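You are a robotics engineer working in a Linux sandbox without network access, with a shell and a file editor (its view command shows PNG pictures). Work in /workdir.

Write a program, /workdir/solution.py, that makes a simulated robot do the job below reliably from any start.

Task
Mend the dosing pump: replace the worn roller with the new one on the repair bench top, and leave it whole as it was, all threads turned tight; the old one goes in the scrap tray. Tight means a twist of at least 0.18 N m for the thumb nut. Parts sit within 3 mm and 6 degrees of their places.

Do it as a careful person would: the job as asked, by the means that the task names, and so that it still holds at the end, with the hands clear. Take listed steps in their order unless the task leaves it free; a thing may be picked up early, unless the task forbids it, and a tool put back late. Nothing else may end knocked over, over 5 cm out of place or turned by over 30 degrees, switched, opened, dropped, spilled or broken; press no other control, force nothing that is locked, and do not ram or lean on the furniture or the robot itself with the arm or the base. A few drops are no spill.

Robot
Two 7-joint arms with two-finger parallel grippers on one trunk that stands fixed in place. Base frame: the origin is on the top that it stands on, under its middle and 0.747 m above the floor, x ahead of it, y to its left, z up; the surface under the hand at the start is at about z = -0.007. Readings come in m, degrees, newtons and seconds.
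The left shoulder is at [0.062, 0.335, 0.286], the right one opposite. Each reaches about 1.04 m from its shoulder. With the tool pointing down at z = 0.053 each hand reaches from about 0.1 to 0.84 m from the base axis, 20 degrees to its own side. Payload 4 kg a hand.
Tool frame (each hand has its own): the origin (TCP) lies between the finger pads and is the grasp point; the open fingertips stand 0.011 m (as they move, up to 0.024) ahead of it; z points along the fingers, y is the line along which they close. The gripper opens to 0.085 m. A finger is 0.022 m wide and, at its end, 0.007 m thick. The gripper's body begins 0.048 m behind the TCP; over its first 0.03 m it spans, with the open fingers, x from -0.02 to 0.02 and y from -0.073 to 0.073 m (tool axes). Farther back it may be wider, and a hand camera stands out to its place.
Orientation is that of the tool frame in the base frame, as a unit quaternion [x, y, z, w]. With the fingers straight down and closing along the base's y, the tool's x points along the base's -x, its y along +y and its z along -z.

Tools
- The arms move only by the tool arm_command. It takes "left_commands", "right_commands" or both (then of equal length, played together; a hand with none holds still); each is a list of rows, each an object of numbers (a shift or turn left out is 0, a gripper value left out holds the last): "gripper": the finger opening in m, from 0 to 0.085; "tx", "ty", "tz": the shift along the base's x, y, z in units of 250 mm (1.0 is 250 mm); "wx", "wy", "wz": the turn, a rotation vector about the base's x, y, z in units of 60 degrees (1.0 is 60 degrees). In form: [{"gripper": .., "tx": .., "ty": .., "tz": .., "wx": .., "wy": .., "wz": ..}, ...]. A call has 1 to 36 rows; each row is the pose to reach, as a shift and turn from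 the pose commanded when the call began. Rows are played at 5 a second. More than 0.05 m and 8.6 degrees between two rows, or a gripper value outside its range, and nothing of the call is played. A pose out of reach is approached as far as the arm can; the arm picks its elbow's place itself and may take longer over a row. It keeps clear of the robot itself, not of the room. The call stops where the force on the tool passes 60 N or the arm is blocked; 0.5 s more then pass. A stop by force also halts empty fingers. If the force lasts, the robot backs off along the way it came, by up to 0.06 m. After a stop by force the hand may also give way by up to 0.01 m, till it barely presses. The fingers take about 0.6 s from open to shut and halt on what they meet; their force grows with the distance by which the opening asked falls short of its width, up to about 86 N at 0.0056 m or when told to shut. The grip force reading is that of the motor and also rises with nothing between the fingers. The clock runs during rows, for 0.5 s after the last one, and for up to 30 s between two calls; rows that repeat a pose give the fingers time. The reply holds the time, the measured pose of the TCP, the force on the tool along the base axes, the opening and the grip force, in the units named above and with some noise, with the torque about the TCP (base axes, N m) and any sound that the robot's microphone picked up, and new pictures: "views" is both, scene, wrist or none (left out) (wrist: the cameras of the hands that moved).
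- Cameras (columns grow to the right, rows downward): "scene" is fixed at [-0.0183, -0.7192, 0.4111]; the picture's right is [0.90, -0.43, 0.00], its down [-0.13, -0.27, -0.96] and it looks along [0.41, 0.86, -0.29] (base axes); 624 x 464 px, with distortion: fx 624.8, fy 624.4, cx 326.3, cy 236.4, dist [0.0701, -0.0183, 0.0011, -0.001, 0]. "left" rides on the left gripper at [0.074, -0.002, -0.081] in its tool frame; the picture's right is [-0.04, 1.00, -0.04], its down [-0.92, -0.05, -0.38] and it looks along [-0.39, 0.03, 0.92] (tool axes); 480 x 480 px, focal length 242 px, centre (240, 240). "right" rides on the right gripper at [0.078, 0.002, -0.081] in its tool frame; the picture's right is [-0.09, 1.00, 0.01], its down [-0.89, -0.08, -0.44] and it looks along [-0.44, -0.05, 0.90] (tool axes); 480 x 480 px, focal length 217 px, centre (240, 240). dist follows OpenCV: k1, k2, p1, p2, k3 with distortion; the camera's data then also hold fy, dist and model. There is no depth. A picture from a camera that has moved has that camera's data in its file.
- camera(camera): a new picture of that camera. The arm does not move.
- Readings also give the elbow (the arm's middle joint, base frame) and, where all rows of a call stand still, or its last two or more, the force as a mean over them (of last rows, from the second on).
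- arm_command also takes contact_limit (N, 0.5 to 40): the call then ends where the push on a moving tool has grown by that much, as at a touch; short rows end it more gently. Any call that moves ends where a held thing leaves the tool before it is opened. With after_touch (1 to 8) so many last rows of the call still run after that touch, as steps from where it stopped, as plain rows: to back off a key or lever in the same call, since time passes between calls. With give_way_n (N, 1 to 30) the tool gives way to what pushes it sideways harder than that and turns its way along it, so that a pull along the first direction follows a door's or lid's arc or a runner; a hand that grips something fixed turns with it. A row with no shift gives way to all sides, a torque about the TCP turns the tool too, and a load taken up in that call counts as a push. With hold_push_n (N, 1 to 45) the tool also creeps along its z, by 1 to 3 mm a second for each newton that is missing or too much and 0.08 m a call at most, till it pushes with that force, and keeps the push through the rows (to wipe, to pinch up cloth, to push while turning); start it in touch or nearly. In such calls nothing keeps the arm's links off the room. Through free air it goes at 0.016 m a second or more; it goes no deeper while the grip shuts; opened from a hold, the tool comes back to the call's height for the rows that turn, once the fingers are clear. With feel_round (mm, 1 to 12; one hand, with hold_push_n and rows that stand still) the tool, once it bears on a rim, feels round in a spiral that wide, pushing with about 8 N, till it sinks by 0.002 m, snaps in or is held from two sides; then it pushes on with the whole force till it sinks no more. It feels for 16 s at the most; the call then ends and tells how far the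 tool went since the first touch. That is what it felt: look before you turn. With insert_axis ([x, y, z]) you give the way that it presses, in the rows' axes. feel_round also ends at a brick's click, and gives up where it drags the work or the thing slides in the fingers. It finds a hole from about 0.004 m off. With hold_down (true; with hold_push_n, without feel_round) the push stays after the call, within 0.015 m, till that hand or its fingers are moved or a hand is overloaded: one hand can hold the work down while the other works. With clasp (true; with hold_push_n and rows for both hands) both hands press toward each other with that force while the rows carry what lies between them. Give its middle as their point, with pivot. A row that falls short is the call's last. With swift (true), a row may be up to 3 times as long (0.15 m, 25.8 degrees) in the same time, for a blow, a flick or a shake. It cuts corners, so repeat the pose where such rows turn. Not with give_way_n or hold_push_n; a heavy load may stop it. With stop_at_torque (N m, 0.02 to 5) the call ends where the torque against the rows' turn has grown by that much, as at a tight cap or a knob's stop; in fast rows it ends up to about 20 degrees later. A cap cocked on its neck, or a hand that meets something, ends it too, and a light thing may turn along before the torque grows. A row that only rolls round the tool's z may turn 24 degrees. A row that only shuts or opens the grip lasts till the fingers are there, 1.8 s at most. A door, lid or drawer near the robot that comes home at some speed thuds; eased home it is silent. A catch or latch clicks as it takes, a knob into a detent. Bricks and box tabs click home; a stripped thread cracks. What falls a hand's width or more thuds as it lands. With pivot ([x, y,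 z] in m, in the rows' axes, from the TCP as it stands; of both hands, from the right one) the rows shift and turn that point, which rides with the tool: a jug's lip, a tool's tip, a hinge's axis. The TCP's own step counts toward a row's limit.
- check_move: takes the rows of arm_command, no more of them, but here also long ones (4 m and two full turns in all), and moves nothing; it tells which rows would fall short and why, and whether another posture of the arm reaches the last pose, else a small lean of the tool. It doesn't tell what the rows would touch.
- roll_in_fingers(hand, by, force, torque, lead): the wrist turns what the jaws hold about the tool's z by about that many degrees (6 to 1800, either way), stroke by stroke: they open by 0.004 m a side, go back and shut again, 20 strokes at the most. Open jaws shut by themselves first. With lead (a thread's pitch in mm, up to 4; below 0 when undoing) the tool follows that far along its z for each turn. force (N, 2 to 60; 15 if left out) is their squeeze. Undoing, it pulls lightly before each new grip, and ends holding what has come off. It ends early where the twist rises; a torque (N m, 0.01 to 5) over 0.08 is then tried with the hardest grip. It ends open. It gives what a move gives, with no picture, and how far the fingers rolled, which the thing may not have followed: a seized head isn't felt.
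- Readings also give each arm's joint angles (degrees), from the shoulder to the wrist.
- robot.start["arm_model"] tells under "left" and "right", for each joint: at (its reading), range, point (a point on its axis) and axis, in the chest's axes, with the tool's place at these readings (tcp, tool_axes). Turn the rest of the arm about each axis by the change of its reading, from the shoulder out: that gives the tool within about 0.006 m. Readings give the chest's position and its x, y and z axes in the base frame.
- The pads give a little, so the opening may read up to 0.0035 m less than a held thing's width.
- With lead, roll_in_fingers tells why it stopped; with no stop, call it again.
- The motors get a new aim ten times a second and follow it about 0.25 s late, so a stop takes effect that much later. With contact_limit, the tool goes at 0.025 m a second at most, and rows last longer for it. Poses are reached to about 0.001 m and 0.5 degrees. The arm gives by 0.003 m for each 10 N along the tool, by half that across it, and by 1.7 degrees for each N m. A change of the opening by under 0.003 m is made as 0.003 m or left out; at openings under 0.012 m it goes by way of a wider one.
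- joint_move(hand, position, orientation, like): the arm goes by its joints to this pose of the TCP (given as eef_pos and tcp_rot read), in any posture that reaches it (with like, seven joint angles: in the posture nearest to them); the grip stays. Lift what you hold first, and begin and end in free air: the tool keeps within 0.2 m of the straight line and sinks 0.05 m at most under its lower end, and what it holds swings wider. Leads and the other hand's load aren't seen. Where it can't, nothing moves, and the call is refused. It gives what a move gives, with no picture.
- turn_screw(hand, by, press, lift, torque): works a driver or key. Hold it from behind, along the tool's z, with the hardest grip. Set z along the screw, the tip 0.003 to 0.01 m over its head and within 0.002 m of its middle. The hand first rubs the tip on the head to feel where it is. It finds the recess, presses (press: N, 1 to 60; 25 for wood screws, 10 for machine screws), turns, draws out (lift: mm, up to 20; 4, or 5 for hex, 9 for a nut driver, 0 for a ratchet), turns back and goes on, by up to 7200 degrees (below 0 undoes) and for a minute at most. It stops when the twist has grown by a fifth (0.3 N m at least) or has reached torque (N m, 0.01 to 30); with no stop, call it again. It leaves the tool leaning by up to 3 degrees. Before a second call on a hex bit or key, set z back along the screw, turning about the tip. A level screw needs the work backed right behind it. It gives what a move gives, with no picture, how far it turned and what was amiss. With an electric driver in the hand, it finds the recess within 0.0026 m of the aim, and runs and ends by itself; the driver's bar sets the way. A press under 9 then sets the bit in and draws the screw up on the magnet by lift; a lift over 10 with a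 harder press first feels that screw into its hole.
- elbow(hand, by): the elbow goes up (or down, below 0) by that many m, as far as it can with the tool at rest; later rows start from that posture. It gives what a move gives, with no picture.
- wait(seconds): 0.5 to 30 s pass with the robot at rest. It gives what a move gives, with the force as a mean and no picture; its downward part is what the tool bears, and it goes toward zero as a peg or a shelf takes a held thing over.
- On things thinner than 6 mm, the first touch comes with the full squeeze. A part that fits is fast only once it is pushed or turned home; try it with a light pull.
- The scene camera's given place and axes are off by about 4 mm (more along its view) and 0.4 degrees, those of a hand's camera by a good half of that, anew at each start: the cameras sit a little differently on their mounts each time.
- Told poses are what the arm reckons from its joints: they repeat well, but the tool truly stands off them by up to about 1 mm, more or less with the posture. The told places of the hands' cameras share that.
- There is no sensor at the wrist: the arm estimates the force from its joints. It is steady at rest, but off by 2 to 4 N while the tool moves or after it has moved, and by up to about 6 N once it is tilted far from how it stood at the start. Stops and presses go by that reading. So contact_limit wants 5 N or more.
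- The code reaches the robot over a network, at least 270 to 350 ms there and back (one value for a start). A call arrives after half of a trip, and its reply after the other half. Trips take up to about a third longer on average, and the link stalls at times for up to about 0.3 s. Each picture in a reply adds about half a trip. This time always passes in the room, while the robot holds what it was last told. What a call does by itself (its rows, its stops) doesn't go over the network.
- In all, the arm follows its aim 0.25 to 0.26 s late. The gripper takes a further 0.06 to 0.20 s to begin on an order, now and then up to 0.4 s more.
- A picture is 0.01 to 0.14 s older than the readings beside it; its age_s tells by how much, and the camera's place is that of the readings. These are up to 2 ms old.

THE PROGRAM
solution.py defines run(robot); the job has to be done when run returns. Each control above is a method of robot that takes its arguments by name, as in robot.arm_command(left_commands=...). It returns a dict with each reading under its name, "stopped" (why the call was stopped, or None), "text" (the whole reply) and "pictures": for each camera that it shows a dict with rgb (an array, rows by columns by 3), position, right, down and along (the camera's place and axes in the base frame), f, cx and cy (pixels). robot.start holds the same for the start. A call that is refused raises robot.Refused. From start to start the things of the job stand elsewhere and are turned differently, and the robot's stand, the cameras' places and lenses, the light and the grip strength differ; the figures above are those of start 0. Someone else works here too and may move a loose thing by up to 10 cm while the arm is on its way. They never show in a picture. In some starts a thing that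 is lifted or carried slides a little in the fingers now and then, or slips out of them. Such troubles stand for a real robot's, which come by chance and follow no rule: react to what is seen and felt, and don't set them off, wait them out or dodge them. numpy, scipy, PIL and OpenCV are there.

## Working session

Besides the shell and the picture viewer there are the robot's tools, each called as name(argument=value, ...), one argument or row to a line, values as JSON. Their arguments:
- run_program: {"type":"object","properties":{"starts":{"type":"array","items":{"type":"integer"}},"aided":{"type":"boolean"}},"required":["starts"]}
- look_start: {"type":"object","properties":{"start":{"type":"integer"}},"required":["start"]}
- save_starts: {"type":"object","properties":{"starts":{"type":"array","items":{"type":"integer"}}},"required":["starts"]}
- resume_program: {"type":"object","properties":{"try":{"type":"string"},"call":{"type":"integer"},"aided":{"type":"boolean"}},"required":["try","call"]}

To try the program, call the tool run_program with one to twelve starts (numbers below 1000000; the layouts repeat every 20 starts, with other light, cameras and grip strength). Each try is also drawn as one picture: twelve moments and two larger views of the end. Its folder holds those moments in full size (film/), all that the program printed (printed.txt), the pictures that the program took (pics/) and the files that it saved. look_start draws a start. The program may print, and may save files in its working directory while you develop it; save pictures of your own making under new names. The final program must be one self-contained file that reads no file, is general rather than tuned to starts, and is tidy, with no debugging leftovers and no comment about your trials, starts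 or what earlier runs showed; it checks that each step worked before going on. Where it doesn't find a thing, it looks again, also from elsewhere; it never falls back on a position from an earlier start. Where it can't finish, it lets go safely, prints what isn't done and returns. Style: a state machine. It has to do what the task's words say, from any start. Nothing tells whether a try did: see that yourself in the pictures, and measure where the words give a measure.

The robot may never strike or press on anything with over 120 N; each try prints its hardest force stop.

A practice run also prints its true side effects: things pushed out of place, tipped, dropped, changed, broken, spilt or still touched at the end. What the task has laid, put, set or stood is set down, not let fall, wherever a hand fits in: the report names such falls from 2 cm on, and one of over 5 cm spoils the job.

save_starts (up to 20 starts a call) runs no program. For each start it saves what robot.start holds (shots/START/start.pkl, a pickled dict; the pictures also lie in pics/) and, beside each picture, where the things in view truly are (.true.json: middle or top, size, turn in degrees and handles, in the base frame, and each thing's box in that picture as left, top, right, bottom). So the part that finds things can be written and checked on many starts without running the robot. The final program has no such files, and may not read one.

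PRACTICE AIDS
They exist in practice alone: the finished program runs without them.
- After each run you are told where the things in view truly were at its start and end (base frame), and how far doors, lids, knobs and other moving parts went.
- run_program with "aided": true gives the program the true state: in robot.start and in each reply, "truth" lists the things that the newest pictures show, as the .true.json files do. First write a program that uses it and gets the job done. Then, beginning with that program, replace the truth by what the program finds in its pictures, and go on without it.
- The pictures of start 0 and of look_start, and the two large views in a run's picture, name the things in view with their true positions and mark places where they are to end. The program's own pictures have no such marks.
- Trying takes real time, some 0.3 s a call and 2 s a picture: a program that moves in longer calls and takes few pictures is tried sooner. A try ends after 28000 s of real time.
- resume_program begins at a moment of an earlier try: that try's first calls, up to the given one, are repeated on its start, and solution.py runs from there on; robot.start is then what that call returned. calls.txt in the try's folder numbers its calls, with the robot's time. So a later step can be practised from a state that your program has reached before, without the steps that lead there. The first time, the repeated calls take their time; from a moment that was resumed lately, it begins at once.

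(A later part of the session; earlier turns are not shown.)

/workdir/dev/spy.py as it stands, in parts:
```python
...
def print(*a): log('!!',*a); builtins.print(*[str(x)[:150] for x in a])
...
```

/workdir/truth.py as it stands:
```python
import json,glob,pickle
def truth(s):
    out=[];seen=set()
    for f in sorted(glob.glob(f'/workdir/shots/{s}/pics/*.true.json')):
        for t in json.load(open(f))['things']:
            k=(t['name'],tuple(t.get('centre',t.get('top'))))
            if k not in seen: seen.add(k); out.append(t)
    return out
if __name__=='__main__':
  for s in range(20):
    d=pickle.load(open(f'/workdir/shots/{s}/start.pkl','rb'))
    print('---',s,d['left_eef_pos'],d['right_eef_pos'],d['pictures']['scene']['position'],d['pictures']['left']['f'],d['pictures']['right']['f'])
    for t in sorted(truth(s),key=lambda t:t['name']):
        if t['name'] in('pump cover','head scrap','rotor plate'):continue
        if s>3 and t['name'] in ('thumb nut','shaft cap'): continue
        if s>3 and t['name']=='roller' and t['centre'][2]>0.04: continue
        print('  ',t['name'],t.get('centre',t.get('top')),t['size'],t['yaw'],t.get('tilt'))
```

View /workdir/runs/013_start41/film.png

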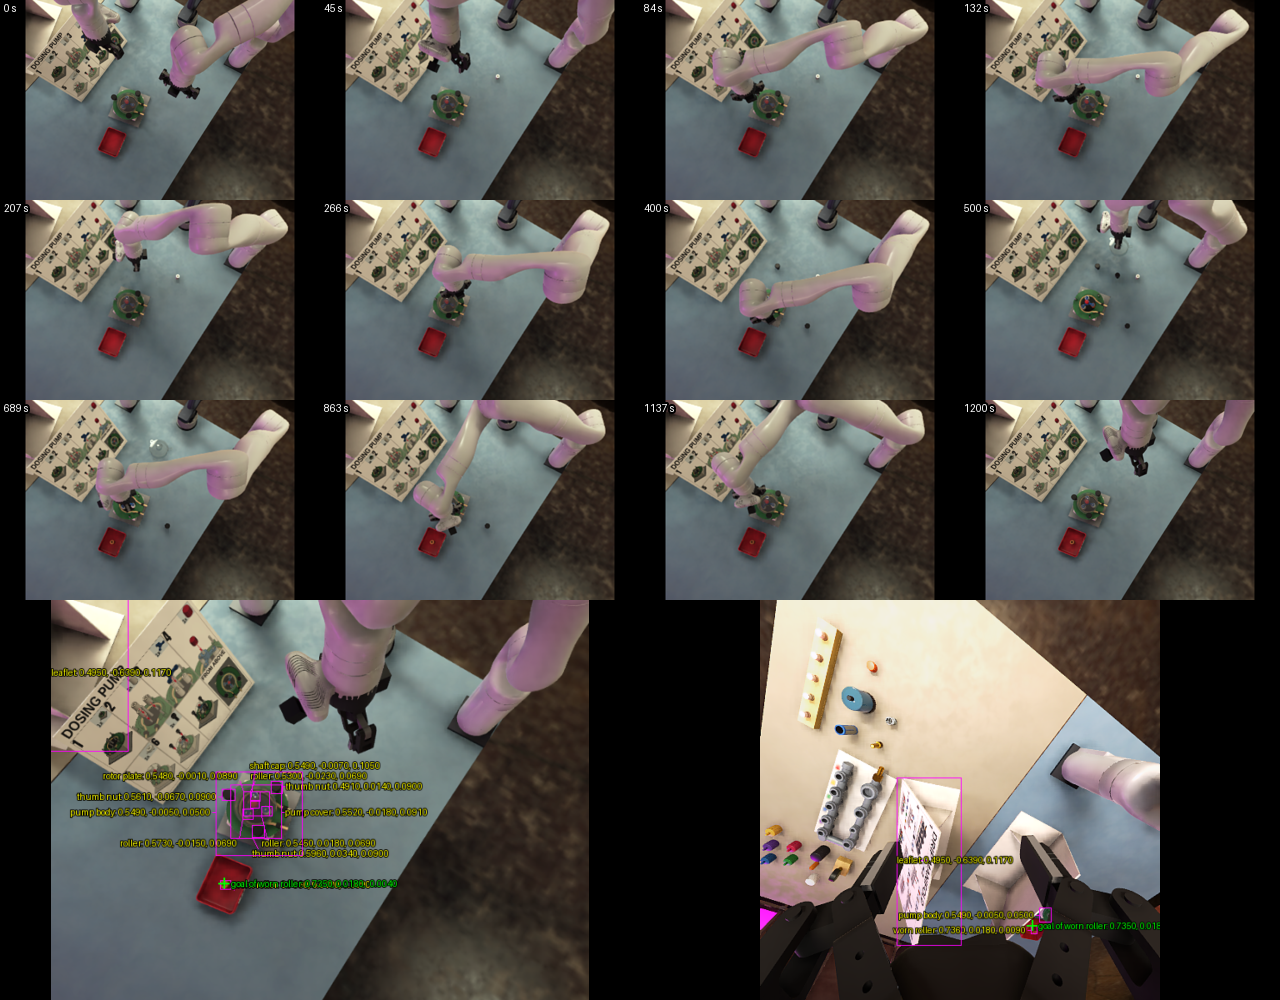

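```bash
cd /workdir; python3 -c "
from truth import truth
for s in (1,21):print([(t['name'],t.get('centre'),t['yaw']) for t in truth(s) if 'leaf' in t['name']])"; sed -n '36,125p' runs/013_start41/log.txt | cut -c1-200
```

```text
[('leaflet', [0.455, -0.305, 0.117], 178.0)]
[('leaflet', [0.455, -0.305, 0.117], 178.0)]
# GRIP_ON_PUMP thumb nut call 29 real 48
  30 travel<look 4 t80 [514.1 19.3 180.2] h-34.9 p0 w85.0 g0 F[0 0 -3] T-0.35 
  31 PIC left
 = pump [550.6 -6.6 -8.3] y-169.19 s0.9775 [0.0 -0.3 -0.2] [0.4 -1.5 0.4] | true [550.0 -6.0] y-169.0 t0 z[-0.007, 0.107]
  32 travel<straddle 14 t84 [562.2 -67.1 147.5] h-122.9 p0 w37.4 g0 F[-1 1 -1] T0.02 
  33 feel<straddle<grip_on_pump 2 t86 [562.5 -67.3 122.1] h-122.8 p-0 w37.4 g0 F[-1 0 0] T0.13 
# UNSCREW thumb nut call 33 real 53
  34 grip<squeeze<unscrew 1 t88 [562.4 -67.1 122.1] h-122.8 p0 w24.2 g25 F[-1 0 0] T0.13 
  35 unscrew 5 t90 [562.3 -67.0 122.1] h-107.7 p0 w24.2 g24 F[-1 1 -0] T-0.09 
  36 grip<unscrew 1 t92 [562.3 -67.0 122.1] h-107.7 p0 w32.0 g0 F[-0 0 -0] T-0.14 
  37 unscrew 2 t93 [562.1 -66.9 122.0] h-122.9 p-0 w32.0 g0 F[1 0 -1] T0.11 
  38 turn_nut<unscrew 36 t106 [562.2 -67.0 122.8] h-122.9 p0 w32.0 g0 F[1 0 -1] T-0.02 
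  39 turn_nut<unscrew 36 t119 [562.4 -66.9 123.6] h-122.8 p-0 w32.0 g0 F[-2 1 -0] T-0.12 
  40 turn_nut<unscrew 36 t132 [562.6 -66.5 125.0] h-123.0 p-0 w32.0 g0 F[0 1 -0] T-0.08 
  41 turn_nut<unscrew 36 t145 [562.4 -67.2 125.9] h-122.8 p-0 w32.0 g0 F[-1 -0 -1] T0.01 
  42 turn_nut<unscrew 36 t157 [562.7 -66.9 126.3] h-122.9 p0 w32.0 g0 F[-0 1 -2] T-0.04 
  43 turn_nut<unscrew 36 t170 [562.1 -66.8 127.3] h-122.6 p0 w32.0 g0 F[-0 -0 -2] T-0.08 
  44 turn_nut<unscrew 36 t183 [562.2 -66.6 127.8] h-122.8 p0 w31.6 g0 F[-0 2 -1] T-0.29 
  45 turn_nut<unscrew 36 t195 [562.1 -67.2 128.5] h-122.8 p0 w32.0 g0 F[1 1 -1] T0.06 
  46 grip<squeeze<unscrew 1 t197 [562.1 -67.4 128.9] h-122.6 p0 w24.2 g24 F[1 1 -1] T0.06 
  47 unscrew 1 t198 [561.8 -67.3 133.6] h-122.6 p0 w24.2 g24 F[0 1 -3] T-0.23 
# DRAW_OFF thumb nut call 47 real 252
  48 feel<draw_off 5 t200 [562.0 -67.5 140.9] h-122.6 p0 w24.2 g24 F[-1 -1 -3] T-0.02 
  49 feel<draw_off 3 t202 [562.4 -67.6 149.8] h-122.6 p0 w24.2 g24 F[0 1 -1] T0.01 
# SET_DOWN thumb nut call 49 real 254
  50 travel<lay 12 t205 [359.6 -79.9 71.2] h-54.3 p-0 w24.2 g24 F[1 0 -1] T-0.06 
  51 feel<touch<lay 2 t207 [360.1 -79.9 50.4] h-54.3 p-0 w24.2 g24 F[0 0 -1] T-0.02 
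  52 feel<touch<lay 15 t209 [360.2 -80.1 47.6] h-54.3 p-0 w24.2 g24 F[1 1 -1] T-0.18 TOUCH7
  53 grip<let_go<lay 1 t210 [360.2 -80.1 47.6] h-54.3 p-0 w35.9 g0 F[1 1 -1] T-0.17 
  54 let_go<lay 3 t212 [360.0 -80.8 72.5] h-54.3 p0 w35.9 g0 F[0 -0 -2] T0.06 
  55 travel<look 5 t214 [333.9 -43.8 126.6] h-54.4 p0 w85.0 g0 F[-0 1 -0] T-0.08 
  56 PIC left
 = part thumb nut True BENCH [360.3 -80.4 -8.4] y90.0 t0 ax0 | true [360.0 -81.0] y79.0 t0 z[-0.007, 0.033]
# NEXT_STEP thumb nut call 56 real 262
# GRIP_ON_PUMP thumb nut call 56 real 262
  57 travel<look 9 t218 [514.2 19.6 180.0] h-34.8 p0 w85.0 g0 F[0 -1 -1] T0.08 
  58 PIC left
 = pump [550.1 -6.8 -8.3] y-169.29 s0.9775 [0.0 -0.3 -0.2] [0.4 -1.5 0.4] | true [550.0 -6.0] y-169.0 t0 z[-0.007, 0.107]
  59 travel<straddle 14 t222 [492.3 13.4 146.7] h-120.7 p0 w37.4 g0 F[-0 0 -1] T-0.18 
  60 feel<straddle<grip_on_pump 2 t224 [491.9 13.5 121.7] h-120.7 p0 w37.4 g0 F[1 1 -0] T0.17 
# UNSCREW thumb nut call 60 real 266
  61 grip<squeeze<unscrew 1 t226 [492.0 13.5 122.2] h-120.7 p0 w24.2 g24 F[1 0 -0] T0.30 
  62 unscrew 5 t228 [492.1 13.5 122.2] h-105.8 p-0 w24.2 g24 F[-0 1 -0] T0.08 
  63 grip<unscrew 1 t229 [492.1 13.5 122.2] h-105.8 p-0 w31.6 g0 F[-1 1 -0] T0.08 
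  64 unscrew 2 t231 [492.7 13.8 122.0] h-120.8 p0 w31.6 g0 F[-0 -0 -1] T-0.11 
  65 turn_nut<unscrew 36 t242 [492.1 14.1 122.8] h-120.9 p-0 w32.0 g0 F[0 0 -0] T-0.03 
  66 turn_nut<unscrew 36 t254 [492.2 14.1 123.7] h-120.9 p-0 w32.0 g0 F[0 1 -0] T-0.05 
  67 turn_nut<unscrew 36 t266 [492.5 13.4 124.4] h-121.0 p-0 w32.0 g0 F[-0 1 -2] T-0.01 
  68 turn_nut<unscrew 36 t277 [492.6 14.3 125.7] h-120.9 p0 w32.0 g0 F[-1 1 -1] T0.00 
  69 turn_nut<unscrew 36 t290 [492.4 14.1 126.2] h-120.7 p0 w32.0 g0 F[-1 1 -1] T-0.01 
  70 turn_nut<unscrew 36 t302 [492.3 13.5 126.7] h-120.9 p0 w32.0 g0 F[0 1 -1] T0.00 
  71 turn_nut<unscrew 36 t313 [491.9 14.0 128.6] h-120.8 p-0 w32.0 g0 F[-1 -0 -2] T-0.21 
  72 turn_nut<unscrew 36 t325 [492.2 14.0 128.7] h-120.9 p-0 w32.0 g0 F[0 0 -1] T0.01 
  73 grip<squeeze<unscrew 1 t327 [491.9 13.8 128.9] h-120.8 p-0 w24.2 g24 F[0 0 -1] T0.01 
  74 unscrew 1 t328 [491.9 13.9 132.9] h-120.8 p-0 w24.2 g23 F[-0 0 -2] T-0.08 
# DRAW_OFF thumb nut call 74 real 434
  75 feel<draw_off 5 t330 [492.2 13.7 141.2] h-120.8 p-0 w24.2 g24 F[0 -0 -3] T-0.14 
  76 feel<draw_off 3 t332 [492.3 13.8 150.2] h-120.8 p-0 w24.2 g23 F[0 0 -2] T-0.19 
# SET_DOWN thumb nut call 76 real 438
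  77 travel<lay 17 t336 [540.4 200.2 71.4] h-15.9 p-0 w24.2 g24 F[-1 -0 -2] T-0.15 
  78 feel<touch<lay 2 t338 [540.3 199.8 50.4] h-16.0 p-0 w24.2 g24 F[-1 1 0] T-0.08 
  79 feel<touch<lay 15 t340 [539.9 200.1 47.3] h-16.0 p-0 w24.2 g24 F[0 1 0] T-0.02 TOUCH7
  80 grip<let_go<lay 1 t341 [539.9 200.1 47.2] h-16.0 p-0 w36.7 g0 F[1 1 0] T-0.02 
  81 let_go<lay 3 t343 [539.8 200.3 72.6] h-16.0 p-0 w36.7 g0 F[1 0 -1] T-0.06 
  82 travel<look 5 t345 [497.0 212.4 126.0] h-15.5 p0 w84.6 g0 F[-0 1 -1] T-0.25 
  83 PIC left
 = part thumb nut True BENCH [539.8 199.8 -8.3] y90.0 t0 ax-0 | true [540.0 199.0] y127.0 t0 z[-0.007, 0.033]
# NEXT_STEP thumb nut call 83 real 448
# GRIP_ON_PUMP thumb nut call 83 real 448
  84 travel<look 9 t349 [513.7 20.3 180.1] h-34.9 p0 w84.6 g0 F[-1 1 -1] T-0.11 
  85 PIC left
 = pump [550.0 -7.0 -8.3] y-169.20 s0.9775 [0.0 0.0 -0.2] [0.4 -1.5 0.4] | true [550.0 -6.0] y-169.0 t0 z[-0.007, 0.107]
  86 travel<straddle 13 t355 [596.1 32.8 146.9] h-113.3 p0 w38.2 g0 F[-1 0 -2] T-0.11 
  87 feel<straddle<grip_on_pump 2 t357 [596.7 33.2 121.3] h-113.3 p0 w38.2 g0 F[-1 1 -1] T-0.09 
# UNSCREW thumb nut call 87 real 455
  88 grip<squeeze<unscrew 1 t359 [596.7 33.2 122.1] h-113.3 p0 w23.8 g24 F[-1 1 1] T-0.12 
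  89 unscrew 5 t360 [596.8 33.2 122.1] h-98.4 p0 w23.8 g24 F[0 2 -1] T-0.09 
  90 grip<unscrew 1 t362 [596.4 32.8 122.0] h-98.4 p0 w31.6 g0 F[-2 1 -1] T-0.07 
  91 unscrew 2 t364 [596.4 33.1 121.7] h-113.3 p-0 w31.6 g0 F[-0 0 -0] T-0.08 
  92 turn_nut<unscrew 36 t376 [596.2 33.3 122.3] h-113.4 p-0 w32.0 g0 F[-0 1 -1] T-0.05 
  93 turn_nut<unscrew 36 t388 [596.8 33.6 123.8] h-113.6 p-0 w32.0 g0 F[-0 2 -2] T-0.06 
  94 turn_nut<unscrew 36 t400 [596.5 33.6 125.0] h-113.7 p-0 w32.0 g0 F[-0 1 -1] T-0.19 
  95 turn_nut<unscrew 36 t412 [596.7 33.5 125.7] h-113.7 p-0 w32.0 g0 F[1 2 -2] T-0.17 
  96 turn_nut<unscrew 36 t424 [596.7 33.7 126.4] h-113.4 p-0 w32.0 g0 F[0 0 0] T-0.01 
  97 turn_nut<unscrew 36 t437 [596.0 33.3 127.8] h-113.7 p-0 w32.0 g0 F[0 -1 -2] T-0.12 
  98 turn_nut<unscrew 36 t449 [596.2 33.1 128.3] h-113.5 p-0 w32.0 g0 F[0 1 -3] T-0.07 
  99 turn_nut<unscrew 36 t462 [597.0 33.3 129.2] h-113.4 p-0 w32.0 g0 F[-0 0 -0] T-0.10 
  100 grip<squeeze<unscrew 1 t464 [596.9 33.1 129.2] h-113.3 p-0 w24.2 g24 F[-0 0 -0] T-0.10 
  101 unscrew 1 t465 [596.9 33.3 132.9] h-113.3 p-0 w24.2 g24 F[0 1 -2] T-0.01 
# DRAW_OFF thumb nut call 101 real 631
```

```bash
cd /workdir && sed -n '137,520p' runs/013_start41/log.txt | grep -v PIC | cut -c1-190 | sed 's/ p-\?0 / /; s/ real [0-9]*//'
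```

```text
# NEXT_STEP thumb nut call 110
# GRIP_ON_PUMP cover call 110
  111 travel<look 9 t485 [513.3 18.4 179.1] h-35.3 w85.0 g0 F[-0 1 -1] T-0.24 
 = pump [550.0 -7.0 -8.3] y-169.03 s0.9775 [0.0 0.0 0.0] [0.4 -1.5 0.4] | true [550.0 -6.0] y-169.0 t0 z[-0.007, 0.107]
  113 travel<straddle 4 t488 [550.6 -6.7 150.2] h-35.3 w46.0 g0 F[-1 0 -2] T-0.10 
  114 feel<straddle<grip_on_pump 2 t490 [550.3 -6.8 124.1] h-35.3 w46.0 g0 F[-2 1 -0] T0.19 
  115 grip<squeeze<grip_on_pump 1 t492 [550.4 -7.2 124.4] h-35.3 w32.4 g28 F[-2 1 -0] T0.19 
# DRAW_OFF cover call 115
  116 feel<draw_off 5 t493 [549.7 -7.5 132.3] h-35.3 w32.4 g29 F[-1 1 -3] T-0.12 
  117 feel<draw_off 7 t496 [550.0 -7.2 153.6] h-35.3 w32.4 g28 F[0 2 -4] T-0.07 
# SET_DOWN cover call 117
  118 travel<lay 14 t500 [220.2 -40.6 80.1] h-67.2 w32.4 g28 F[1 -0 -2] T-0.08 
  119 feel<touch<lay 2 t501 [220.1 -40.4 58.3] h-67.2 w32.4 g28 F[-0 1 -1] T-0.15 
  120 feel<touch<lay 15 t504 [220.5 -41.0 52.8] h-67.2 w32.4 g28 F[-1 1 -0] T0.03 TOUCH8
  121 grip<let_go<lay 1 t505 [220.5 -41.0 52.8] h-67.2 w44.5 g0 F[-1 1 -1] T0.04 
  122 let_go<lay 3 t507 [219.9 -41.0 77.9] h-67.2 w44.5 g0 F[0 1 -3] T-0.16 
  123 travel<look 5 t509 [202.3 1.4 127.2] h-67.2 w84.6 g0 F[0 2 -1] T-0.01 
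 = part cover True BENCH [220.2 -40.4 -9.0] y159.1 t0 ax0 | true [216.0 -51.0] y159.0 t0 z[-0.007, 0.045]
# NEXT_STEP cover call 124
# GRIP_ON_PUMP shaft cap call 124
  125 travel<look 13 t513 [513.8 18.9 180.3] h-34.8 w84.6 g0 F[1 1 -1] T-0.14 
 = pump [550.3 -6.9 -8.3] y-169.08 s0.9775 [0.0 0.0 0.0] [0.4 -1.5 0.4] | true [550.0 -6.0] y-169.0 t0 z[-0.007, 0.107]
  127 travel<straddle 4 t516 [550.2 -6.9 149.1] h-35.0 w30.4 g0 F[-1 2 -1] T-0.23 
  128 feel<straddle<grip_on_pump 2 t518 [550.3 -6.9 124.5] h-35.0 w30.4 g0 F[-1 1 0] T-0.12 
  129 grip<squeeze<grip_on_pump 1 t519 [550.3 -7.0 125.0] h-35.0 w16.4 g41 F[-1 1 0] T-0.11 
# DRAW_OFF shaft cap call 129
  130 feel<draw_off 5 t521 [550.4 -6.8 132.8] h-35.0 w16.4 g40 F[-1 1 -1] T-0.12  heard: pop
  131 feel<draw_off 4 t523 [550.6 -7.2 144.2] h-35.0 w16.4 g41 F[-1 1 -3] T-0.25 
# SET_DOWN shaft cap call 131
  132 travel<lay 9 t526 [459.6 150.1 48.1] h-24.8 w16.4 g41 F[0 -1 -1] T-0.04 
  133 feel<touch<lay 2 t527 [460.0 149.5 25.1] h-24.8 w16.4 g40 F[-0 0 -0] T0.00 
  134 feel<touch<lay 16 t530 [459.9 149.5 19.6] h-24.8 w16.4 g40 F[0 1 0] T0.04 TOUCH8
  135 grip<let_go<lay 1 t531 [460.0 149.5 19.6] h-24.8 w28.1 g0 F[0 1 -0] T0.04 
  136 let_go<lay 3 t533 [460.0 149.6 44.9] h-24.8 w28.1 g0 F[-2 1 -2] T-0.26 
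  137 travel<look 5 t535 [418.6 168.8 126.3] h-25.0 w85.0 g0 F[-0 2 -1] T-0.14 
 = part shaft cap True BENCH [459.6 149.5 -8.4] y90.0 t0 ax0 | true [460.0 149.0] y-159.0 t0 z[-0.007, 0.006]
# NEXT_STEP shaft cap call 138
# GRIP_ON_PUMP rotor plate call 138
  139 travel<look 8 t538 [513.8 18.2 180.1] h-34.9 w85.0 g0 F[0 0 -0] T-0.05 
 = pump [550.0 -6.6 -8.3] y-169.07 s0.9775 [0.0 0.0 0.0] [0.4 -1.5 0.4] | true [550.0 -6.0] y-169.0 t0 z[-0.007, 0.107]
  141 travel<straddle 4 t541 [550.0 -6.3 143.7] h-34.8 w34.3 g0 F[-1 1 -1] T-0.01 
  142 feel<straddle<grip_on_pump 2 t543 [550.7 -6.8 112.5] h-34.8 w34.3 g0 F[0 0 -0] T0.11 
  143 grip<squeeze<grip_on_pump 1 t545 [550.7 -6.8 112.4] h-34.8 w19.5 g24 F[0 0 -0] T0.11 
# DRAW_OFF rotor plate call 143
  144 feel<draw_off 4 t547 [550.1 -6.6 121.4] h-34.8 w19.5 g24 F[0 1 -2] T-0.02 
  145 feel<draw_off 10 t550 [550.2 -7.0 147.9] h-34.8 w19.5 g24 F[0 1 -2] T-0.08 
# SET_DOWN rotor plate call 145
  146 travel<lay 9 t553 [649.8 169.6 47.0] h-15.7 w19.5 g24 F[-1 2 -1] T-0.08 
  147 feel<touch<lay 1 t554 [649.3 169.9 28.9] h-15.9 w19.5 g24 F[-1 1 -0] T-0.13 
  148 feel<touch<lay 16 t557 [651.0 169.7 23.6] h-15.9 w19.5 g24 F[-2 1 0] T-0.09 TOUCH11
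  149 grip<let_go<lay 1 t559 [649.9 169.4 23.2] h-15.9 w32.0 g0 F[-1 1 -0] T0.04 
  150 let_go<lay 3 t560 [649.7 169.8 48.9] h-15.9 w32.0 g0 F[-0 0 -3] T-0.20 
  151 travel<look 5 t563 [607.1 182.0 126.5] h-15.7 w85.0 g0 F[0 0 -1] T-0.11 
 = part rotor plate True BENCH [650.6 169.9 -8.5] y-149.9 t0 ax0 | true [648.0 175.0] y-150.0 t0 z[-0.007, 0.008]
# NEXT_STEP rotor plate call 152
# GRIP_ON_PUMP worn roller call 152
  153 travel<look 7 t566 [666.7 49.1 151.1] h-25.3 p10 w85.0 g0 F[1 0 -1] T-0.14 
  155 travel<look 8 t569 [512.8 19.6 179.4] h-35.2 w85.0 g0 F[1 0 -2] T-0.14 
 = pump [550.2 -6.8 -8.3] y-169.10 s0.9775 [0.0 0.0 0.0] [0.4 -1.5 0.4] | true [550.0 -6.0] y-169.0 t0 z[-0.007, 0.107]
  157 travel<straddle 8 t572 [545.3 17.0 143.4] h-79.1 w32.8 g0 F[-0 1 -2] T0.00 
  158 feel<straddle<grip_on_pump 3 t575 [545.5 17.4 92.7] h-79.1 w32.8 g0 F[-1 1 -2] T-0.23 
  159 grip<squeeze<grip_on_pump 1 t576 [545.5 17.1 93.4] h-79.1 w19.1 g32 F[-1 2 -1] T-0.24 
# DRAW_OFF worn roller call 159
  160 feel<draw_off 4 t578 [545.5 17.1 101.6] h-79.1 w19.1 g32 F[0 1 -3] T-0.10 
  161 feel<draw_off 12 t582 [545.7 17.6 134.4] h-79.1 w19.1 g32 F[0 0 -1] T-0.27 
# SCRAP worn roller call 161
  162 travel<lay 10 t585 [726.7 23.3 79.8] h-25.1 p15 w19.1 g32 F[1 -0 -1] T-0.14 
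  163 feel<touch<lay 2 t587 [727.1 23.5 41.3] h-25.1 p15 w19.1 g31 F[-1 -1 -2] T-0.03 
  164 feel<touch<lay 16 t590 [727.3 23.0 34.2] h-25.1 p15 w19.1 g32 F[-1 0 0] T-0.01 TOUCH11
  165 grip<let_go<lay 1 t592 [726.6 22.8 34.2] h-25.1 p15 w31.2 g0 F[-1 -0 -1] T-0.20 
  166 let_go<lay 3 t593 [726.6 23.4 59.9] h-25.1 p15 w31.2 g0 F[-0 0 -3] T-0.21 
  167 travel<look 6 t596 [666.1 51.8 151.6] h-25.3 p10 w85.0 g0 F[-0 0 -1] T-0.16 
# NEXT_STEP worn roller call 168
  169 travel<look 16 t601 [259.5 150.3 126.6] h-43.0 w85.0 g0 F[-0 1 -1] T-0.09 
  171 travel<look 12 t605 [327.6 194.7 104.0] h-112.8 p20 w85.0 g0 F[-0 1 -1] T-0.01 
  173 travel<look 21 t612 [223.3 82.0 104.3] h27.2 p20 w85.0 g0 F[-2 1 -1] T0.02 
 = part roller True ASTRAY [298.8 116.9 -8.4] y90.0 t0 ax-0 | true [299.0 117.0] y-136.0 t0 z[-0.007, 0.018]
  175 travel<straddle 13 t616 [298.9 116.5 55.2] h-42.7 w33.5 g0 F[0 -1 -1] T-0.02 
  176 feel<straddle<pick_up 2 t618 [298.8 117.2 29.0] h-42.7 w33.5 g0 F[-1 2 0] T0.10 
  177 grip<squeeze<pick_up 1 t620 [299.0 117.0 29.3] h-42.7 w19.1 g31 F[-1 2 0] T0.11 
  178 pick_up 3 t621 [298.8 116.8 49.4] h-42.7 w19.1 g32 F[-0 1 -2] T-0.13 
# FIT roller call 178
  179 travel<fit 11 t624 [545.8 17.8 175.5] h-79.0 w19.1 g31 F[-1 1 -1] T-0.09 
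  180 feel<fit 3 t627 [545.7 17.9 129.2] h-79.0 w19.1 g32 F[-1 0 -1] T0.12 
  181 feel<work_in<fit 29 t633 [545.8 17.3 92.7] h-79.0 w19.1 g32 F[0 0 1] T0.02 TOUCH28
  182 grip<let_go<fit 1 t635 [545.9 17.2 92.6] h-79.0 w31.2 g0 F[0 0 1] T0.02 
  183 let_go<fit 3 t636 [545.5 17.7 118.0] h-79.0 w31.2 g0 F[-1 1 -2] T-0.09 
  184 travel<look 8 t639 [513.1 18.9 180.3] h-34.9 w85.0 g0 F[-0 1 -2] T0.03 
 = pump [550.2 -7.1 -8.3] y-169.06 s0.9775 [0.0 0.0 0.0] [0.4 -1.5 0.4] | true [550.0 -6.0] y-169.0 t0 z[-0.007, 0.107]
 = seated roller True [545.4 17.4 55.2] | true [546.0 17.0] y-172.0 t0 z[0.056, 0.081]
# NEXT_STEP roller call 185
  186 travel<look 9 t642 [607.5 182.5 126.5] h-15.7 w85.0 g0 F[0 0 -0] T0.14 
 = part rotor plate True BENCH [650.9 169.8 -8.5] y-150.1 t0 ax0 | true [648.0 175.0] y-150.0 t0 z[-0.007, 0.008]
  188 travel<straddle 5 t646 [650.9 169.9 48.6] h-15.7 w34.3 g0 F[-0 0 -1] T-0.04 
  189 feel<straddle<pick_up 2 t647 [650.9 169.5 23.5] h-15.9 w34.3 g0 F[1 -0 -0] T0.09 
  190 grip<squeeze<pick_up 1 t649 [651.0 169.6 23.7] h-15.7 w19.5 g24 F[1 -0 -0] T0.09 
  191 pick_up 3 t651 [651.5 169.0 43.6] h-15.7 w19.5 g24 F[0 2 -2] T-0.12 
# FIT rotor plate call 191
  192 travel<fit 9 t654 [549.9 -6.9 167.6] h-34.6 w19.5 g24 F[0 1 -1] T0.04 
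  193 feel<fit 2 t656 [549.7 -7.3 143.3] h-34.6 w19.5 g25 F[0 2 0] T0.04 
  194 feel<work_in<fit 25 t661 [550.6 -7.5 112.4] h-34.6 w19.5 g24 F[0 0 -1] T0.07 TOUCH25
  195 grip<let_go<fit 1 t663 [550.1 -6.7 112.5] h-34.6 w32.0 g0 F[0 0 -2] T-0.05 
  196 let_go<fit 3 t664 [550.0 -7.5 137.5] h-34.6 w32.0 g0 F[-1 0 -2] T-0.07 
  197 travel<look 4 t666 [512.7 18.5 179.9] h-35.0 w85.0 g0 F[-1 1 -1] T-0.15 
 = pump [550.0 -7.2 -8.3] y-169.08 s0.9775 [0.0 0.0 0.0] [0.4 -1.5 0.4] | true [550.0 -6.0] y-169.0 t0 z[-0.007, 0.107]
 = seated rotor plate True [550.0 -7.2 80.6] | true [548.0 -1.0] y-169.0 t0 z[0.081, 0.097]
# NEXT_STEP rotor plate call 198
  199 travel<look 8 t670 [419.0 168.7 126.9] h-25.2 w85.0 g0 F[1 -0 -2] T-0.38 
 = part shaft cap True BENCH [460.0 149.3 -8.4] y90.0 t0 ax-0 | true [460.0 149.0] y-159.0 t0 z[-0.007, 0.006]
  201 travel<straddle 5 t673 [459.8 149.7 44.0] h-25.2 w30.4 g0 F[-0 1 -2] T-0.05 
  202 feel<straddle<pick_up 2 t674 [459.8 149.4 18.5] h-25.2 w30.4 g0 F[-0 0 -1] T-0.16 
  203 grip<squeeze<pick_up 1 t676 [459.9 149.5 18.9] h-25.2 w16.0 g41 F[-0 0 -0] T-0.16 
  204 pick_up 3 t678 [459.9 149.8 39.1] h-25.2 w16.0 g41 F[-1 -0 -3] T-0.17 
# FIT shaft cap call 204
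  205 travel<fit 9 t680 [549.7 -7.6 159.8] h-34.9 w16.0 g41 F[2 1 -0] T-0.08 
  206 feel<fit 2 t682 [550.2 -7.2 138.1] h-34.9 w16.0 g41 F[0 1 1] T-0.09 
  207 feel<work_in<fit 14 t686 [550.3 -7.2 124.4] h-34.9 w16.0 g41 F[-2 3 -1] T-0.09 TOUCH13 heard: snap
  208 press_home<fit 3 t687 [550.2 -7.2 124.4] h-34.9 w16.0 g41 F[-4 4 8] T-0.08 
  209 press_home<fit 3 t688 [550.3 -7.3 124.3] h-34.9 w16.0 g40 F[-6 6 15] T-0.08 
  210 press_home<fit 3 t690 [550.4 -7.4 124.0] h-34.8 w16.0 g41 F[-7 8 21] T-0.09 
  211 press_home<fit 3 t692 [550.5 -7.4 124.0] h-34.9 w16.0 g40 F[-1 2 -2] T-0.08 
  212 feel<fit 2 t693 [549.8 -7.2 149.7] h-34.9 w16.0 g42 F[0 0 -3] T-0.17  heard: pop
!! FIT: the shaft cap does not go onto its seat
# SET_DOWN shaft cap call 212
  213 travel<lay 9 t696 [460.0 150.3 48.4] h-24.8 w16.0 g41 F[1 -0 -1] T-0.04 
  214 feel<touch<lay 2 t698 [460.2 149.4 26.2] h-25.0 w16.0 g41 F[-1 1 -0] T-0.12 
  215 feel<touch<lay 16 t701 [460.1 149.6 18.7] h-25.0 w16.0 g41 F[0 0 -0] T-0.09 TOUCH11
  216 grip<let_go<lay 1 t703 [460.2 149.6 18.6] h-25.0 w28.1 g0 F[0 0 -1] T-0.09 
  217 let_go<lay 3 t704 [460.1 149.4 43.4] h-24.8 w28.1 g0 F[-1 1 -3] T-0.03 
# NEXT_STEP shaft cap call 217
  218 travel<look 5 t706 [419.3 168.9 126.5] h-25.1 w85.0 g0 F[-0 1 -1] T-0.30 
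 = part shaft cap True BENCH [460.1 149.5 -8.4] y90.0 t0 ax0 | true [460.0 149.0] y-159.0 t0 z[-0.007, 0.006]
  220 travel<straddle 5 t710 [460.2 149.6 43.9] h-25.0 w30.8 g0 F[-1 1 -1] T-0.23 
  221 feel<straddle<pick_up 2 t711 [459.7 149.5 18.5] h-25.0 w30.8 g0 F[0 -1 -0] T-0.27 
  222 grip<squeeze<pick_up 1 t713 [459.7 149.5 18.9] h-25.0 w16.0 g41 F[0 -1 0] T-0.25 
  223 pick_up 3 t715 [460.0 149.8 39.4] h-25.0 w16.0 g41 F[1 -0 -3] T-0.06 
# FIT shaft cap call 223
  224 travel<fit 9 t717 [550.2 -7.6 159.2] h-34.9 w16.0 g41 F[-1 2 -1] T-0.12 
  225 feel<fit 2 t719 [550.3 -7.2 138.3] h-34.9 w16.0 g40 F[0 2 -1] T0.04 
  226 feel<work_in<fit 14 t722 [550.4 -7.3 130.4] h-34.9 w16.0 g40 F[-0 2 -1] T-0.08 TOUCH9
  227 wiggle<work_in<fit 14 t726 [550.3 -7.5 128.8] h-34.9 w16.0 g41 F[-0 2 -1] T-0.04 
  228 feel<work_in<fit 8 t728 [550.1 -6.9 124.5] h-35.0 w16.0 g41 F[-0 2 -2] T0.00 TOUCH6 heard: snap
  229 press_home<fit 3 t729 [550.1 -6.9 124.5] h-34.9 w16.0 g41 F[-3 4 6] T0.00 
  230 press_home<fit 3 t731 [550.1 -6.9 124.5] h-34.9 w16.0 g41 F[-5 6 14] T0.00 
  231 press_home<fit 3 t732 [550.2 -7.0 124.0] h-34.9 w16.0 g40 F[-7 8 21] T0.01 
  232 press_home<fit 3 t734 [550.4 -7.1 123.8] h-34.9 w16.0 g41 F[-0 2 -3] T0.00 
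  233 feel<fit 2 t736 [549.7 -7.6 149.4] h-35.0 w16.0 g41 F[0 1 -2] T0.00  heard: pop
!! FIT: the shaft cap does not go onto its seat
# SET_DOWN shaft cap call 233
  234 travel<lay 9 t738 [459.7 150.5 48.5] h-25.0 w16.0 g41 F[1 -0 -1] T-0.06 
  235 feel<touch<lay 2 t740 [459.8 150.1 25.1] h-25.1 w16.0 g41 F[0 -0 -2] T-0.22 
  236 feel<touch<lay 16 t743 [460.1 150.2 18.4] h-25.1 w16.0 g40 F[-0 1 -0] T0.03 TOUCH10
  237 grip<let_go<lay 1 t744 [460.3 150.2 18.3] h-25.1 w28.1 g0 F[-0 1 -1] T0.03 
  238 let_go<lay 3 t746 [459.9 150.3 43.5] h-25.1 w28.1 g0 F[0 1 -2] T-0.22 
# NEXT_STEP shaft cap call 238
  239 travel<look 5 t748 [418.9 168.9 126.5] h-25.0 w85.0 g0 F[0 0 -2] T-0.11 
 = part shaft cap True BENCH [459.9 150.1 -8.4] y90.0 t0 ax-0 | true [460.0 150.0] y-159.0 t0 z[-0.007, 0.006]
  241 travel<straddle 5 t751 [459.9 150.8 43.8] h-24.8 w30.4 g0 F[-2 -0 -2] T-0.19 
  242 feel<straddle<pick_up 2 t753 [459.7 150.1 19.2] h-24.8 w30.4 g0 F[-1 1 -0] T0.02 
  243 grip<squeeze<pick_up 1 t754 [459.8 150.1 19.5] h-24.8 w16.4 g41 F[-1 1 0] T0.03 
  244 pick_up 3 t756 [459.6 150.3 39.1] h-24.8 w16.4 g41 F[-1 0 -3] T-0.13 
# FIT shaft cap call 244
  245 travel<fit 9 t759 [550.1 -7.5 159.7] h-34.9 w16.4 g41 F[-1 0 -1] T0.05 
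  246 feel<fit 2 t760 [550.3 -7.4 137.9] h-34.9 w16.4 g41 F[-1 1 -1] T0.06 
  247 feel<work_in<fit 14 t763 [550.1 -6.9 131.3] h-34.9 w16.4 g40 F[-2 0 0] T-0.06 TOUCH8
  248 wiggle<work_in<fit 14 t767 [549.6 -7.1 129.7] h-34.9 w16.4 g40 F[-0 2 -2] T-0.05 
  249 feel<work_in<fit 9 t769 [549.9 -6.8 125.6] h-34.9 w16.4 g40 F[-2 2 -1] T-0.12 TOUCH6
  250 press_home<fit 4 t771 [549.6 -6.5 124.4] h-34.9 w16.4 g41 F[-6 6 9] T-0.16  heard: snap
  251 press_home<fit 1 t772 [549.6 -6.5 124.4] h-34.9 w16.4 g40 F[-3 3 0] T-0.16 
  252 grip<let_go<fit 1 t773 [550.2 -7.3 124.4] h-34.9 w28.1 g0 F[-2 2 -1] T-0.02 
  253 let_go<fit 3 t775 [550.1 -7.6 149.7] h-34.9 w28.1 g0 F[-0 1 -2] T-0.08 
  254 travel<look 4 t777 [513.1 18.9 180.1] h-35.3 w84.6 g0 F[0 1 -2] T-0.03 
 = pump [549.4 -6.5 -8.3] y-169.10 s0.9775 [0.0 0.0 0.0] [0.4 -1.5 0.4] | true [549.0 -5.0] y-169.0 t0 z[-0.007, 0.107]
 = seated shaft cap True [549.4 -6.5 97.2] | true [549.0 -7.0] y-169.0 t0 z[0.098, 0.112]
# NEXT_STEP shaft cap call 255
  256 travel<look 13 t781 [202.7 0.8 126.4] h-67.0 w84.6 g0 F[1 0 -2] T-0.08 
 = part cover True BENCH [220.0 -40.6 -9.2] y159.1 t0 ax0 | true [216.0 -51.0] y159.0 t0 z[-0.007, 0.045]
  258 travel<straddle 5 t784 [220.1 -41.0 76.2] h-67.3 w46.8 g0 F[-0 2 -1] T-0.06 
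  259 feel<straddle<pick_up 2 t786 [219.6 -39.4 51.2] h-67.3 w46.8 g0 F[0 0 -0] T-0.07 
  260 grip<squeeze<pick_up 1 t788 [220.1 -40.7 51.2] h-67.2 w32.4 g28 F[0 1 -0] T-0.12 
  261 pick_up 3 t789 [219.6 -40.3 71.7] h-67.2 w32.4 g28 F[-0 0 -3] T-0.11 
# FIT cover call 261
  262 travel<fit 14 t793 [549.1 -6.1 191.9] h-35.3 w32.4 g28 F[-0 0 -2] T0.00 
  263 feel<fit 3 t795 [549.4 -6.5 147.7] h-35.4 w32.4 g28 F[-1 0 -1] T0.00 
  264 feel<work_in<fit 21 t800 [550.1 -6.8 122.8] h-35.4 w32.4 g28 F[0 1 -1] T0.07 TOUCH21
  265 grip<let_go<fit 1 t802 [549.6 -5.9 123.0] h-35.4 w44.9 g0 F[1 1 -2] T0.05 
  266 let_go<fit 3 t803 [549.1 -6.8 148.0] h-35.4 w44.9 g0 F[0 1 -3] T-0.13 
  267 travel<look 4 t805 [512.5 20.1 180.1] h-35.3 w84.6 g0 F[1 0 -2] T-0.02 
 = pump [549.2 -6.4 -8.3] y-169.10 s0.9775 [0.0 0.0 0.0] [0.4 -1.5 0.4] | true [549.0 -5.0] y-169.0 t0 z[-0.007, 0.107]
 = seated cover True [549.2 -6.4 64.0] | true [552.0 -19.0] y-169.0 t0 z[0.064, 0.117]
# NEXT_STEP cover call 268
  269 travel<look 9 t808 [318.6 62.8 126.9] h-46.5 w84.6 g0 F[-0 0 -1] T-0.05 
 = part thumb nut True BENCH [349.3 29.7 -8.3] y90.0 t0 ax-0 | true [349.0 29.0] y87.0 t0 z[-0.007, 0.033]
  271 travel<straddle 5 t811 [349.6 29.4 70.0] h-46.7 w37.8 g0 F[-2 1 1] T-0.19 
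  272 feel<straddle<pick_up 2 t813 [349.2 30.1 45.2] h-46.7 w37.8 g0 F[-1 0 -1] T-0.15 
  273 grip<squeeze<pick_up 1 t815 [349.4 30.1 45.1] h-46.7 w24.2 g24 F[-1 0 -1] T-0.16 
  274 pick_up 3 t816 [349.7 29.4 65.0] h-46.7 w24.2 g24 F[-2 1 -2] T-0.04 
# FIT thumb nut call 274
  275 travel<fit 11 t819 [596.4 33.8 183.6] h-29.7 w24.2 g24 F[-1 0 -1] T-0.16 
  276 feel<fit 3 t822 [596.1 33.6 140.9] h-29.8 w24.2 g24 F[1 1 -0] T-0.15 
  277 feel<work_in<fit 13 t826 [596.0 34.2 126.4] h-29.8 w24.2 g24 F[-0 -0 -0] T-0.15 TOUCH13
  278 grip<let_go<fit 1 t827 [595.9 34.2 126.4] h-29.8 w35.9 g0 F[-0 -0 -1] T-0.16 
  279 let_go<fit 3 t828 [596.2 33.5 151.8] h-29.3 w35.9 g0 F[-1 1 -2] T-0.07 
  280 travel<look 5 t831 [512.4 19.7 180.2] h-35.0 w85.0 g0 F[-1 0 -2] T0.01 
 = pump [549.2 -6.5 -8.3] y-169.09 s0.9775 [0.0 0.0 7.0] [0.4 -1.5 0.4] | true [549.0 -5.0] y-169.0 t0 z[-0.007, 0.107]
 = seated thumb nut True [595.7 33.8 75.7] | true [596.0 34.0] y104.0 t0 z[0.074, 0.115]
# SCREW_ON thumb nut call 281
  282 travel<straddle 14 t836 [595.8 34.0 153.9] h54.5 w37.4 g0 F[-1 1 -2] T-0.23 
  283 feel<straddle<screw_on 2 t838 [596.1 34.3 129.0] h54.5 w37.4 g0 F[0 1 -0] T-0.04 
  284 turn_nut<screw_on 36 t850 [595.9 34.3 128.5] h54.6 w32.0 g0 F[-1 1 -1] T-0.06 
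  285 turn_nut<screw_on 36 t862 [596.3 33.5 127.0] h54.8 w31.6 g0 F[0 1 -1] T-0.31 
  286 turn_nut<screw_on 36 t875 [595.7 33.8 125.9] h54.4 w32.0 g0 F[-0 1 -1] T-0.14 
  287 turn_nut<screw_on 36 t887 [595.8 33.6 125.2] h54.8 w32.0 g0 F[-1 1 -0] T-0.13 
  288 turn_nut<screw_on 36 t899 [595.8 34.3 124.5] h54.7 w32.0 g0 F[0 1 -1] T0.01 
  289 turn_nut<screw_on 36 t912 [595.6 33.5 123.2] h54.5 w32.0 g0 F[-0 -0 -1] T0.08 
  290 screw_on 1 t913 [595.7 33.8 123.5] h54.4 w32.0 g0 F[-0 -0 -1] T0.08 
  291 roll<screw_on 0 t924 [595.7 33.4 123.4] h53.9 w35.5 g0 F[0 -1 -1] T0.07 the twist at the wrist rose to the torque asked for fingers rolled: 1.0 strokes: 2
  292 grip<let_go<screw_on 1 t925 [595.7 33.4 123.4] h53.9 w47.6 g0 F[0 -1 -1] T0.07 
  293 let_go<screw_on 3 t927 [596.0 33.6 148.7] h53.9 w47.6 g0 F[1 -1 -3] T-0.12 
  294 travel<look 14 t931 [512.3 19.7 180.0] h-35.2 w85.0 g0 F[0 -0 -2] T-0.04 
 = pump [549.3 -6.1 -8.3] y-169.15 s0.9775 [0.0 0.0 0.0] [0.4 -1.5 0.4] | true [549.0 -5.0] y-169.0 t0 z[-0.007, 0.107]
# NEXT_STEP thumb nut call 295
  296 travel<look 9 t934 [496.5 212.4 126.8] h-15.7 w85.0 g0 F[0 -1 -1] T-0.17 
 = part thumb nut True BENCH [540.4 200.0 -8.3] y90.0 t0 ax0 | true [540.0 199.0] y127.0 t0 z[-0.007, 0.033]
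  298 travel<straddle 5 t937 [539.7 199.5 70.0] h-15.7 w38.2 g0 F[0 -0 -1] T-0.16 
  299 feel<straddle<pick_up 2 t939 [540.2 200.1 43.9] h-15.7 w38.2 g0 F[0 -0 -0] T0.00 
  300 grip<squeeze<pick_up 1 t941 [540.3 200.0 44.3] h-15.7 w24.2 g24 F[0 -0 -0] T0.00 
  301 pick_up 3 t942 [540.3 200.2 64.6] h-15.7 w24.2 g24 F[-0 -1 -2] T-0.30 
# FIT thumb nut call 301
  302 travel<fit 9 t945 [490.8 13.6 183.2] h-36.6 w24.2 g24 F[-1 2 -1] T-0.18 
  303 feel<fit 3 t948 [490.8 13.5 140.6] h-36.5 w24.2 g24 F[-0 0 -1] T-0.01 
  304 feel<work_in<fit 13 t952 [490.8 14.0 126.0] h-36.5 w24.2 g24 F[-0 -1 0] T0.00 TOUCH13
  305 grip<let_go<fit 1 t953 [490.8 14.0 125.9] h-36.5 w36.7 g0 F[0 -1 -0] T0.01 
  306 let_go<fit 3 t955 [490.9 13.8 151.1] h-36.5 w36.7 g0 F[-0 1 -3] T-0.15 
  307 travel<look 3 t957 [512.5 19.6 179.9] h-34.9 w84.6 g0 F[0 -0 -2] T0.10 
 = pump [549.5 -6.0 -8.3] y-169.16 s0.9775 [0.0 7.0 0.0] [0.4 -1.5 0.4] | true [549.0 -5.0] y-169.0 t0 z[-0.007, 0.107]
 = seated thumb nut True [491.3 14.2 75.7] | true [491.0 14.0] y106.0 t0 z[0.074, 0.115]
# SCREW_ON thumb nut call 308
  309 travel<straddle 13 t961 [491.3 14.4 154.6] h47.2 w38.2 g0 F[0 0 -2] T-0.02 
  310 feel<straddle<screw_on 2 t963 [490.7 14.5 128.7] h47.2 w38.2 g0 F[-0 1 -1] T0.09 
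  311 turn_nut<screw_on 36 t975 [491.2 13.4 128.3] h47.4 w32.0 g0 F[0 -1 -1] T0.00 
  312 turn_nut<screw_on 36 t987 [491.2 14.2 127.0] h47.2 w32.0 g0 F[-0 1 0] T-0.13 
  313 turn_nut<screw_on 36 t998 [491.2 14.2 126.9] h47.2 w32.0 g0 F[1 -1 0] T-0.17 
  314 turn_nut<screw_on 36 t1010 [491.4 13.9 124.9] h47.2 w31.6 g0 F[-0 0 -2] T-0.07 
  315 turn_nut<screw_on 36 t1022 [491.2 14.3 124.4] h47.3 w32.0 g0 F[-1 2 -1] T-0.05 
  316 turn_nut<screw_on 36 t1033 [491.4 14.2 123.9] h47.2 w32.0 g0 F[-0 1 -1] T0.06 
  317 screw_on 1 t1034 [491.6 14.4 124.0] h47.0 w32.0 g0 F[-0 1 -1] T0.06 
  318 roll<screw_on 0 t1047 [491.5 14.6 123.8] h21.2 w35.5 g0 F[0 1 -2] T-0.10 the twist at the wrist rose to the torque asked for fingers rolled: 18.0 strokes: 2
  319 grip<let_go<screw_on 1 t1049 [491.5 14.6 123.9] h21.2 w47.6 g0 F[-0 1 -2] T-0.11 
  320 let_go<screw_on 3 t1050 [491.6 14.0 149.2] h21.2 w47.6 g0 F[-0 0 -2] T-0.07 
  321 travel<look 10 t1053 [512.9 19.9 180.6] h-35.0 w85.0 g0 F[1 -0 -1] T-0.02 
 = pump [549.4 -6.2 -8.3] y-169.18 s0.9775 [0.0 0.0 0.0] [0.4 -1.5 0.4] | true [549.0 -5.0] y-169.0 t0 z[-0.007, 0.107]
# NEXT_STEP thumb nut call 322
  323 travel<look 9 t1056 [334.2 -43.4 126.5] h-54.2 w85.0 g0 F[1 -0 -2] T0.01 
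 = part thumb nut True BENCH [360.5 -80.0 -8.3] y90.0 t0 ax0 | true [360.0 -81.0] y79.0 t0 z[-0.007, 0.033]
  325 travel<straddle 5 t1059 [360.0 -79.8 69.6] h-54.3 w37.4 g0 F[-0 1 -1] T-0.18 
  326 feel<straddle<pick_up 2 t1061 [360.4 -79.9 45.2] h-54.1 w37.4 g0 F[-1 0 0] T-0.01 
  327 grip<squeeze<pick_up 1 t1064 [360.3 -79.9 45.0] h-54.3 w24.2 g24 F[-1 0 0] T-0.01 
  328 pick_up 3 t1065 [360.7 -80.0 65.6] h-54.3 w24.2 g24 F[1 1 -2] T-0.04 
# FIT thumb nut call 328
  329 travel<fit 9 t1068 [561.1 -66.3 183.7] h-38.9 w24.2 g24 F[1 1 -0] T-0.15 
  330 feel<fit 3 t1070 [560.8 -66.4 140.5] h-38.9 w24.2 g24 F[-2 1 -1] T0.00 
  331 feel<work_in<fit 13 t1074 [561.0 -66.6 126.3] h-38.9 w24.2 g24 F[-0 2 0] T-0.01 TOUCH13
  332 grip<let_go<fit 1 t1075 [561.0 -66.6 126.2] h-38.9 w35.9 g0 F[-0 2 -0] T-0.02 
  333 let_go<fit 3 t1077 [560.7 -66.5 151.4] h-38.9 w35.9 g0 F[-0 0 -2] T-0.03 
  334 travel<look 6 t1079 [511.7 20.8 179.4] h-35.2 w84.6 g0 F[0 0 -1] T-0.07 
 = pump [549.9 -6.5 -8.3] y-169.09 s0.9775 [7.0 0.0 0.0] [0.4 -1.5 0.4] | true [549.0 -5.0] y-169.0 t0 z[-0.007, 0.107]
 = seated thumb nut True [561.6 -66.9 75.7] | true [561.0 -67.0] y94.0 t0 z[0.074, 0.115]
# SCREW_ON thumb nut call 335
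  336 travel<straddle 13 t1084 [561.5 -67.4 153.8] h45.1 w37.4 g0 F[0 1 -2] T-0.06 
  337 feel<straddle<screw_on 2 t1086 [561.2 -67.2 129.1] h45.1 w37.4 g0 F[-1 1 -1] T0.11 
  338 turn_nut<screw_on 36 t1099 [561.4 -67.4 128.0] h45.3 w32.0 g0 F[-1 0 -1] T-0.06 
  339 turn_nut<screw_on 36 t1111 [561.6 -67.4 127.5] h45.2 w32.0 g0 F[-1 -0 -1] T-0.19 
  340 turn_nut<screw_on 36 t1124 [561.2 -67.1 126.2] h45.3 w31.6 g0 F[0 0 -1] T-0.13 
  341 turn_nut<screw_on 36 t1137 [561.2 -67.3 125.7] h45.2 w31.6 g0 F[-0 0 -1] T-0.10 
  342 turn_nut<screw_on 36 t1150 [561.6 -67.1 124.9] h45.2 w32.0 g0 F[-1 1 -1] T-0.04 
  343 turn_nut<screw_on 36 t1163 [561.0 -67.0 123.8] h45.3 w32.0 g0 F[0 0 -1] T-0.02 
  344 screw_on 1 t1164 [561.2 -66.7 124.0] h45.2 w32.0 g0 F[0 0 -1] T-0.03 
  345 roll<screw_on 0 t1176 [561.5 -66.5 123.9] h32.0 w35.5 g0 F[-0 0 -1] T-0.07 the twist at the wrist rose to the torque asked for fingers rolled: 8.0 strokes: 2
  346 grip<let_go<screw_on 1 t1177 [561.5 -66.5 123.9] h32.0 w47.6 g0 F[-0 0 -1] T-0.07 
  347 let_go<screw_on 3 t1179 [561.7 -66.9 149.5] h32.0 w47.6 g0 F[-1 -0 -1] T0.07 
  348 travel<look 11 t1182 [512.6 19.8 180.4] h-35.2 w85.0 g0 F[0 1 -2] T-0.13 
 = pump [549.9 -6.1 -8.3] y-169.06 s0.9775 [0.0 0.0 0.0] [0.4 -1.5 0.4] | true [549.0 -5.0] y-169.0 t0 z[-0.007, 0.107]
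# NEXT_STEP thumb nut call 349
# INSPECT thumb nut call 349
  350 travel<look 14 t1186 [590.9 64.7 157.1] h-119.8 p20 w85.0 g0 F[0 1 -0] T-0.02 
  352 travel<look 14 t1190 [482.6 40.5 156.8] h-35.2 p20 w85.0 g0 F[0 -0 -2] T0.01 
  354 travel<look 14 t1195 [497.6 -69.2 157.4] h49.7 p20 w85.0 g0 F[-0 2 -2] T-0.07 
 = pump [549.7 -6.1 -9.0] y-169.03 s0.9831 [-0.1 -0.3 -0.2] [0.2 -0.6 -0.2] | true [549.0 -5.0] y-169.0 t0 z[-0.007, 0.107]
# WITHDRAW thumb nut call 355
  356 travel<withdraw 18 t1200 [389.2 106.1 379.7] h-35.2 w85.0 g0 F[-1 0 -2] T-0.16 
!! The pump is mended and the worn roller is scrapped.
```

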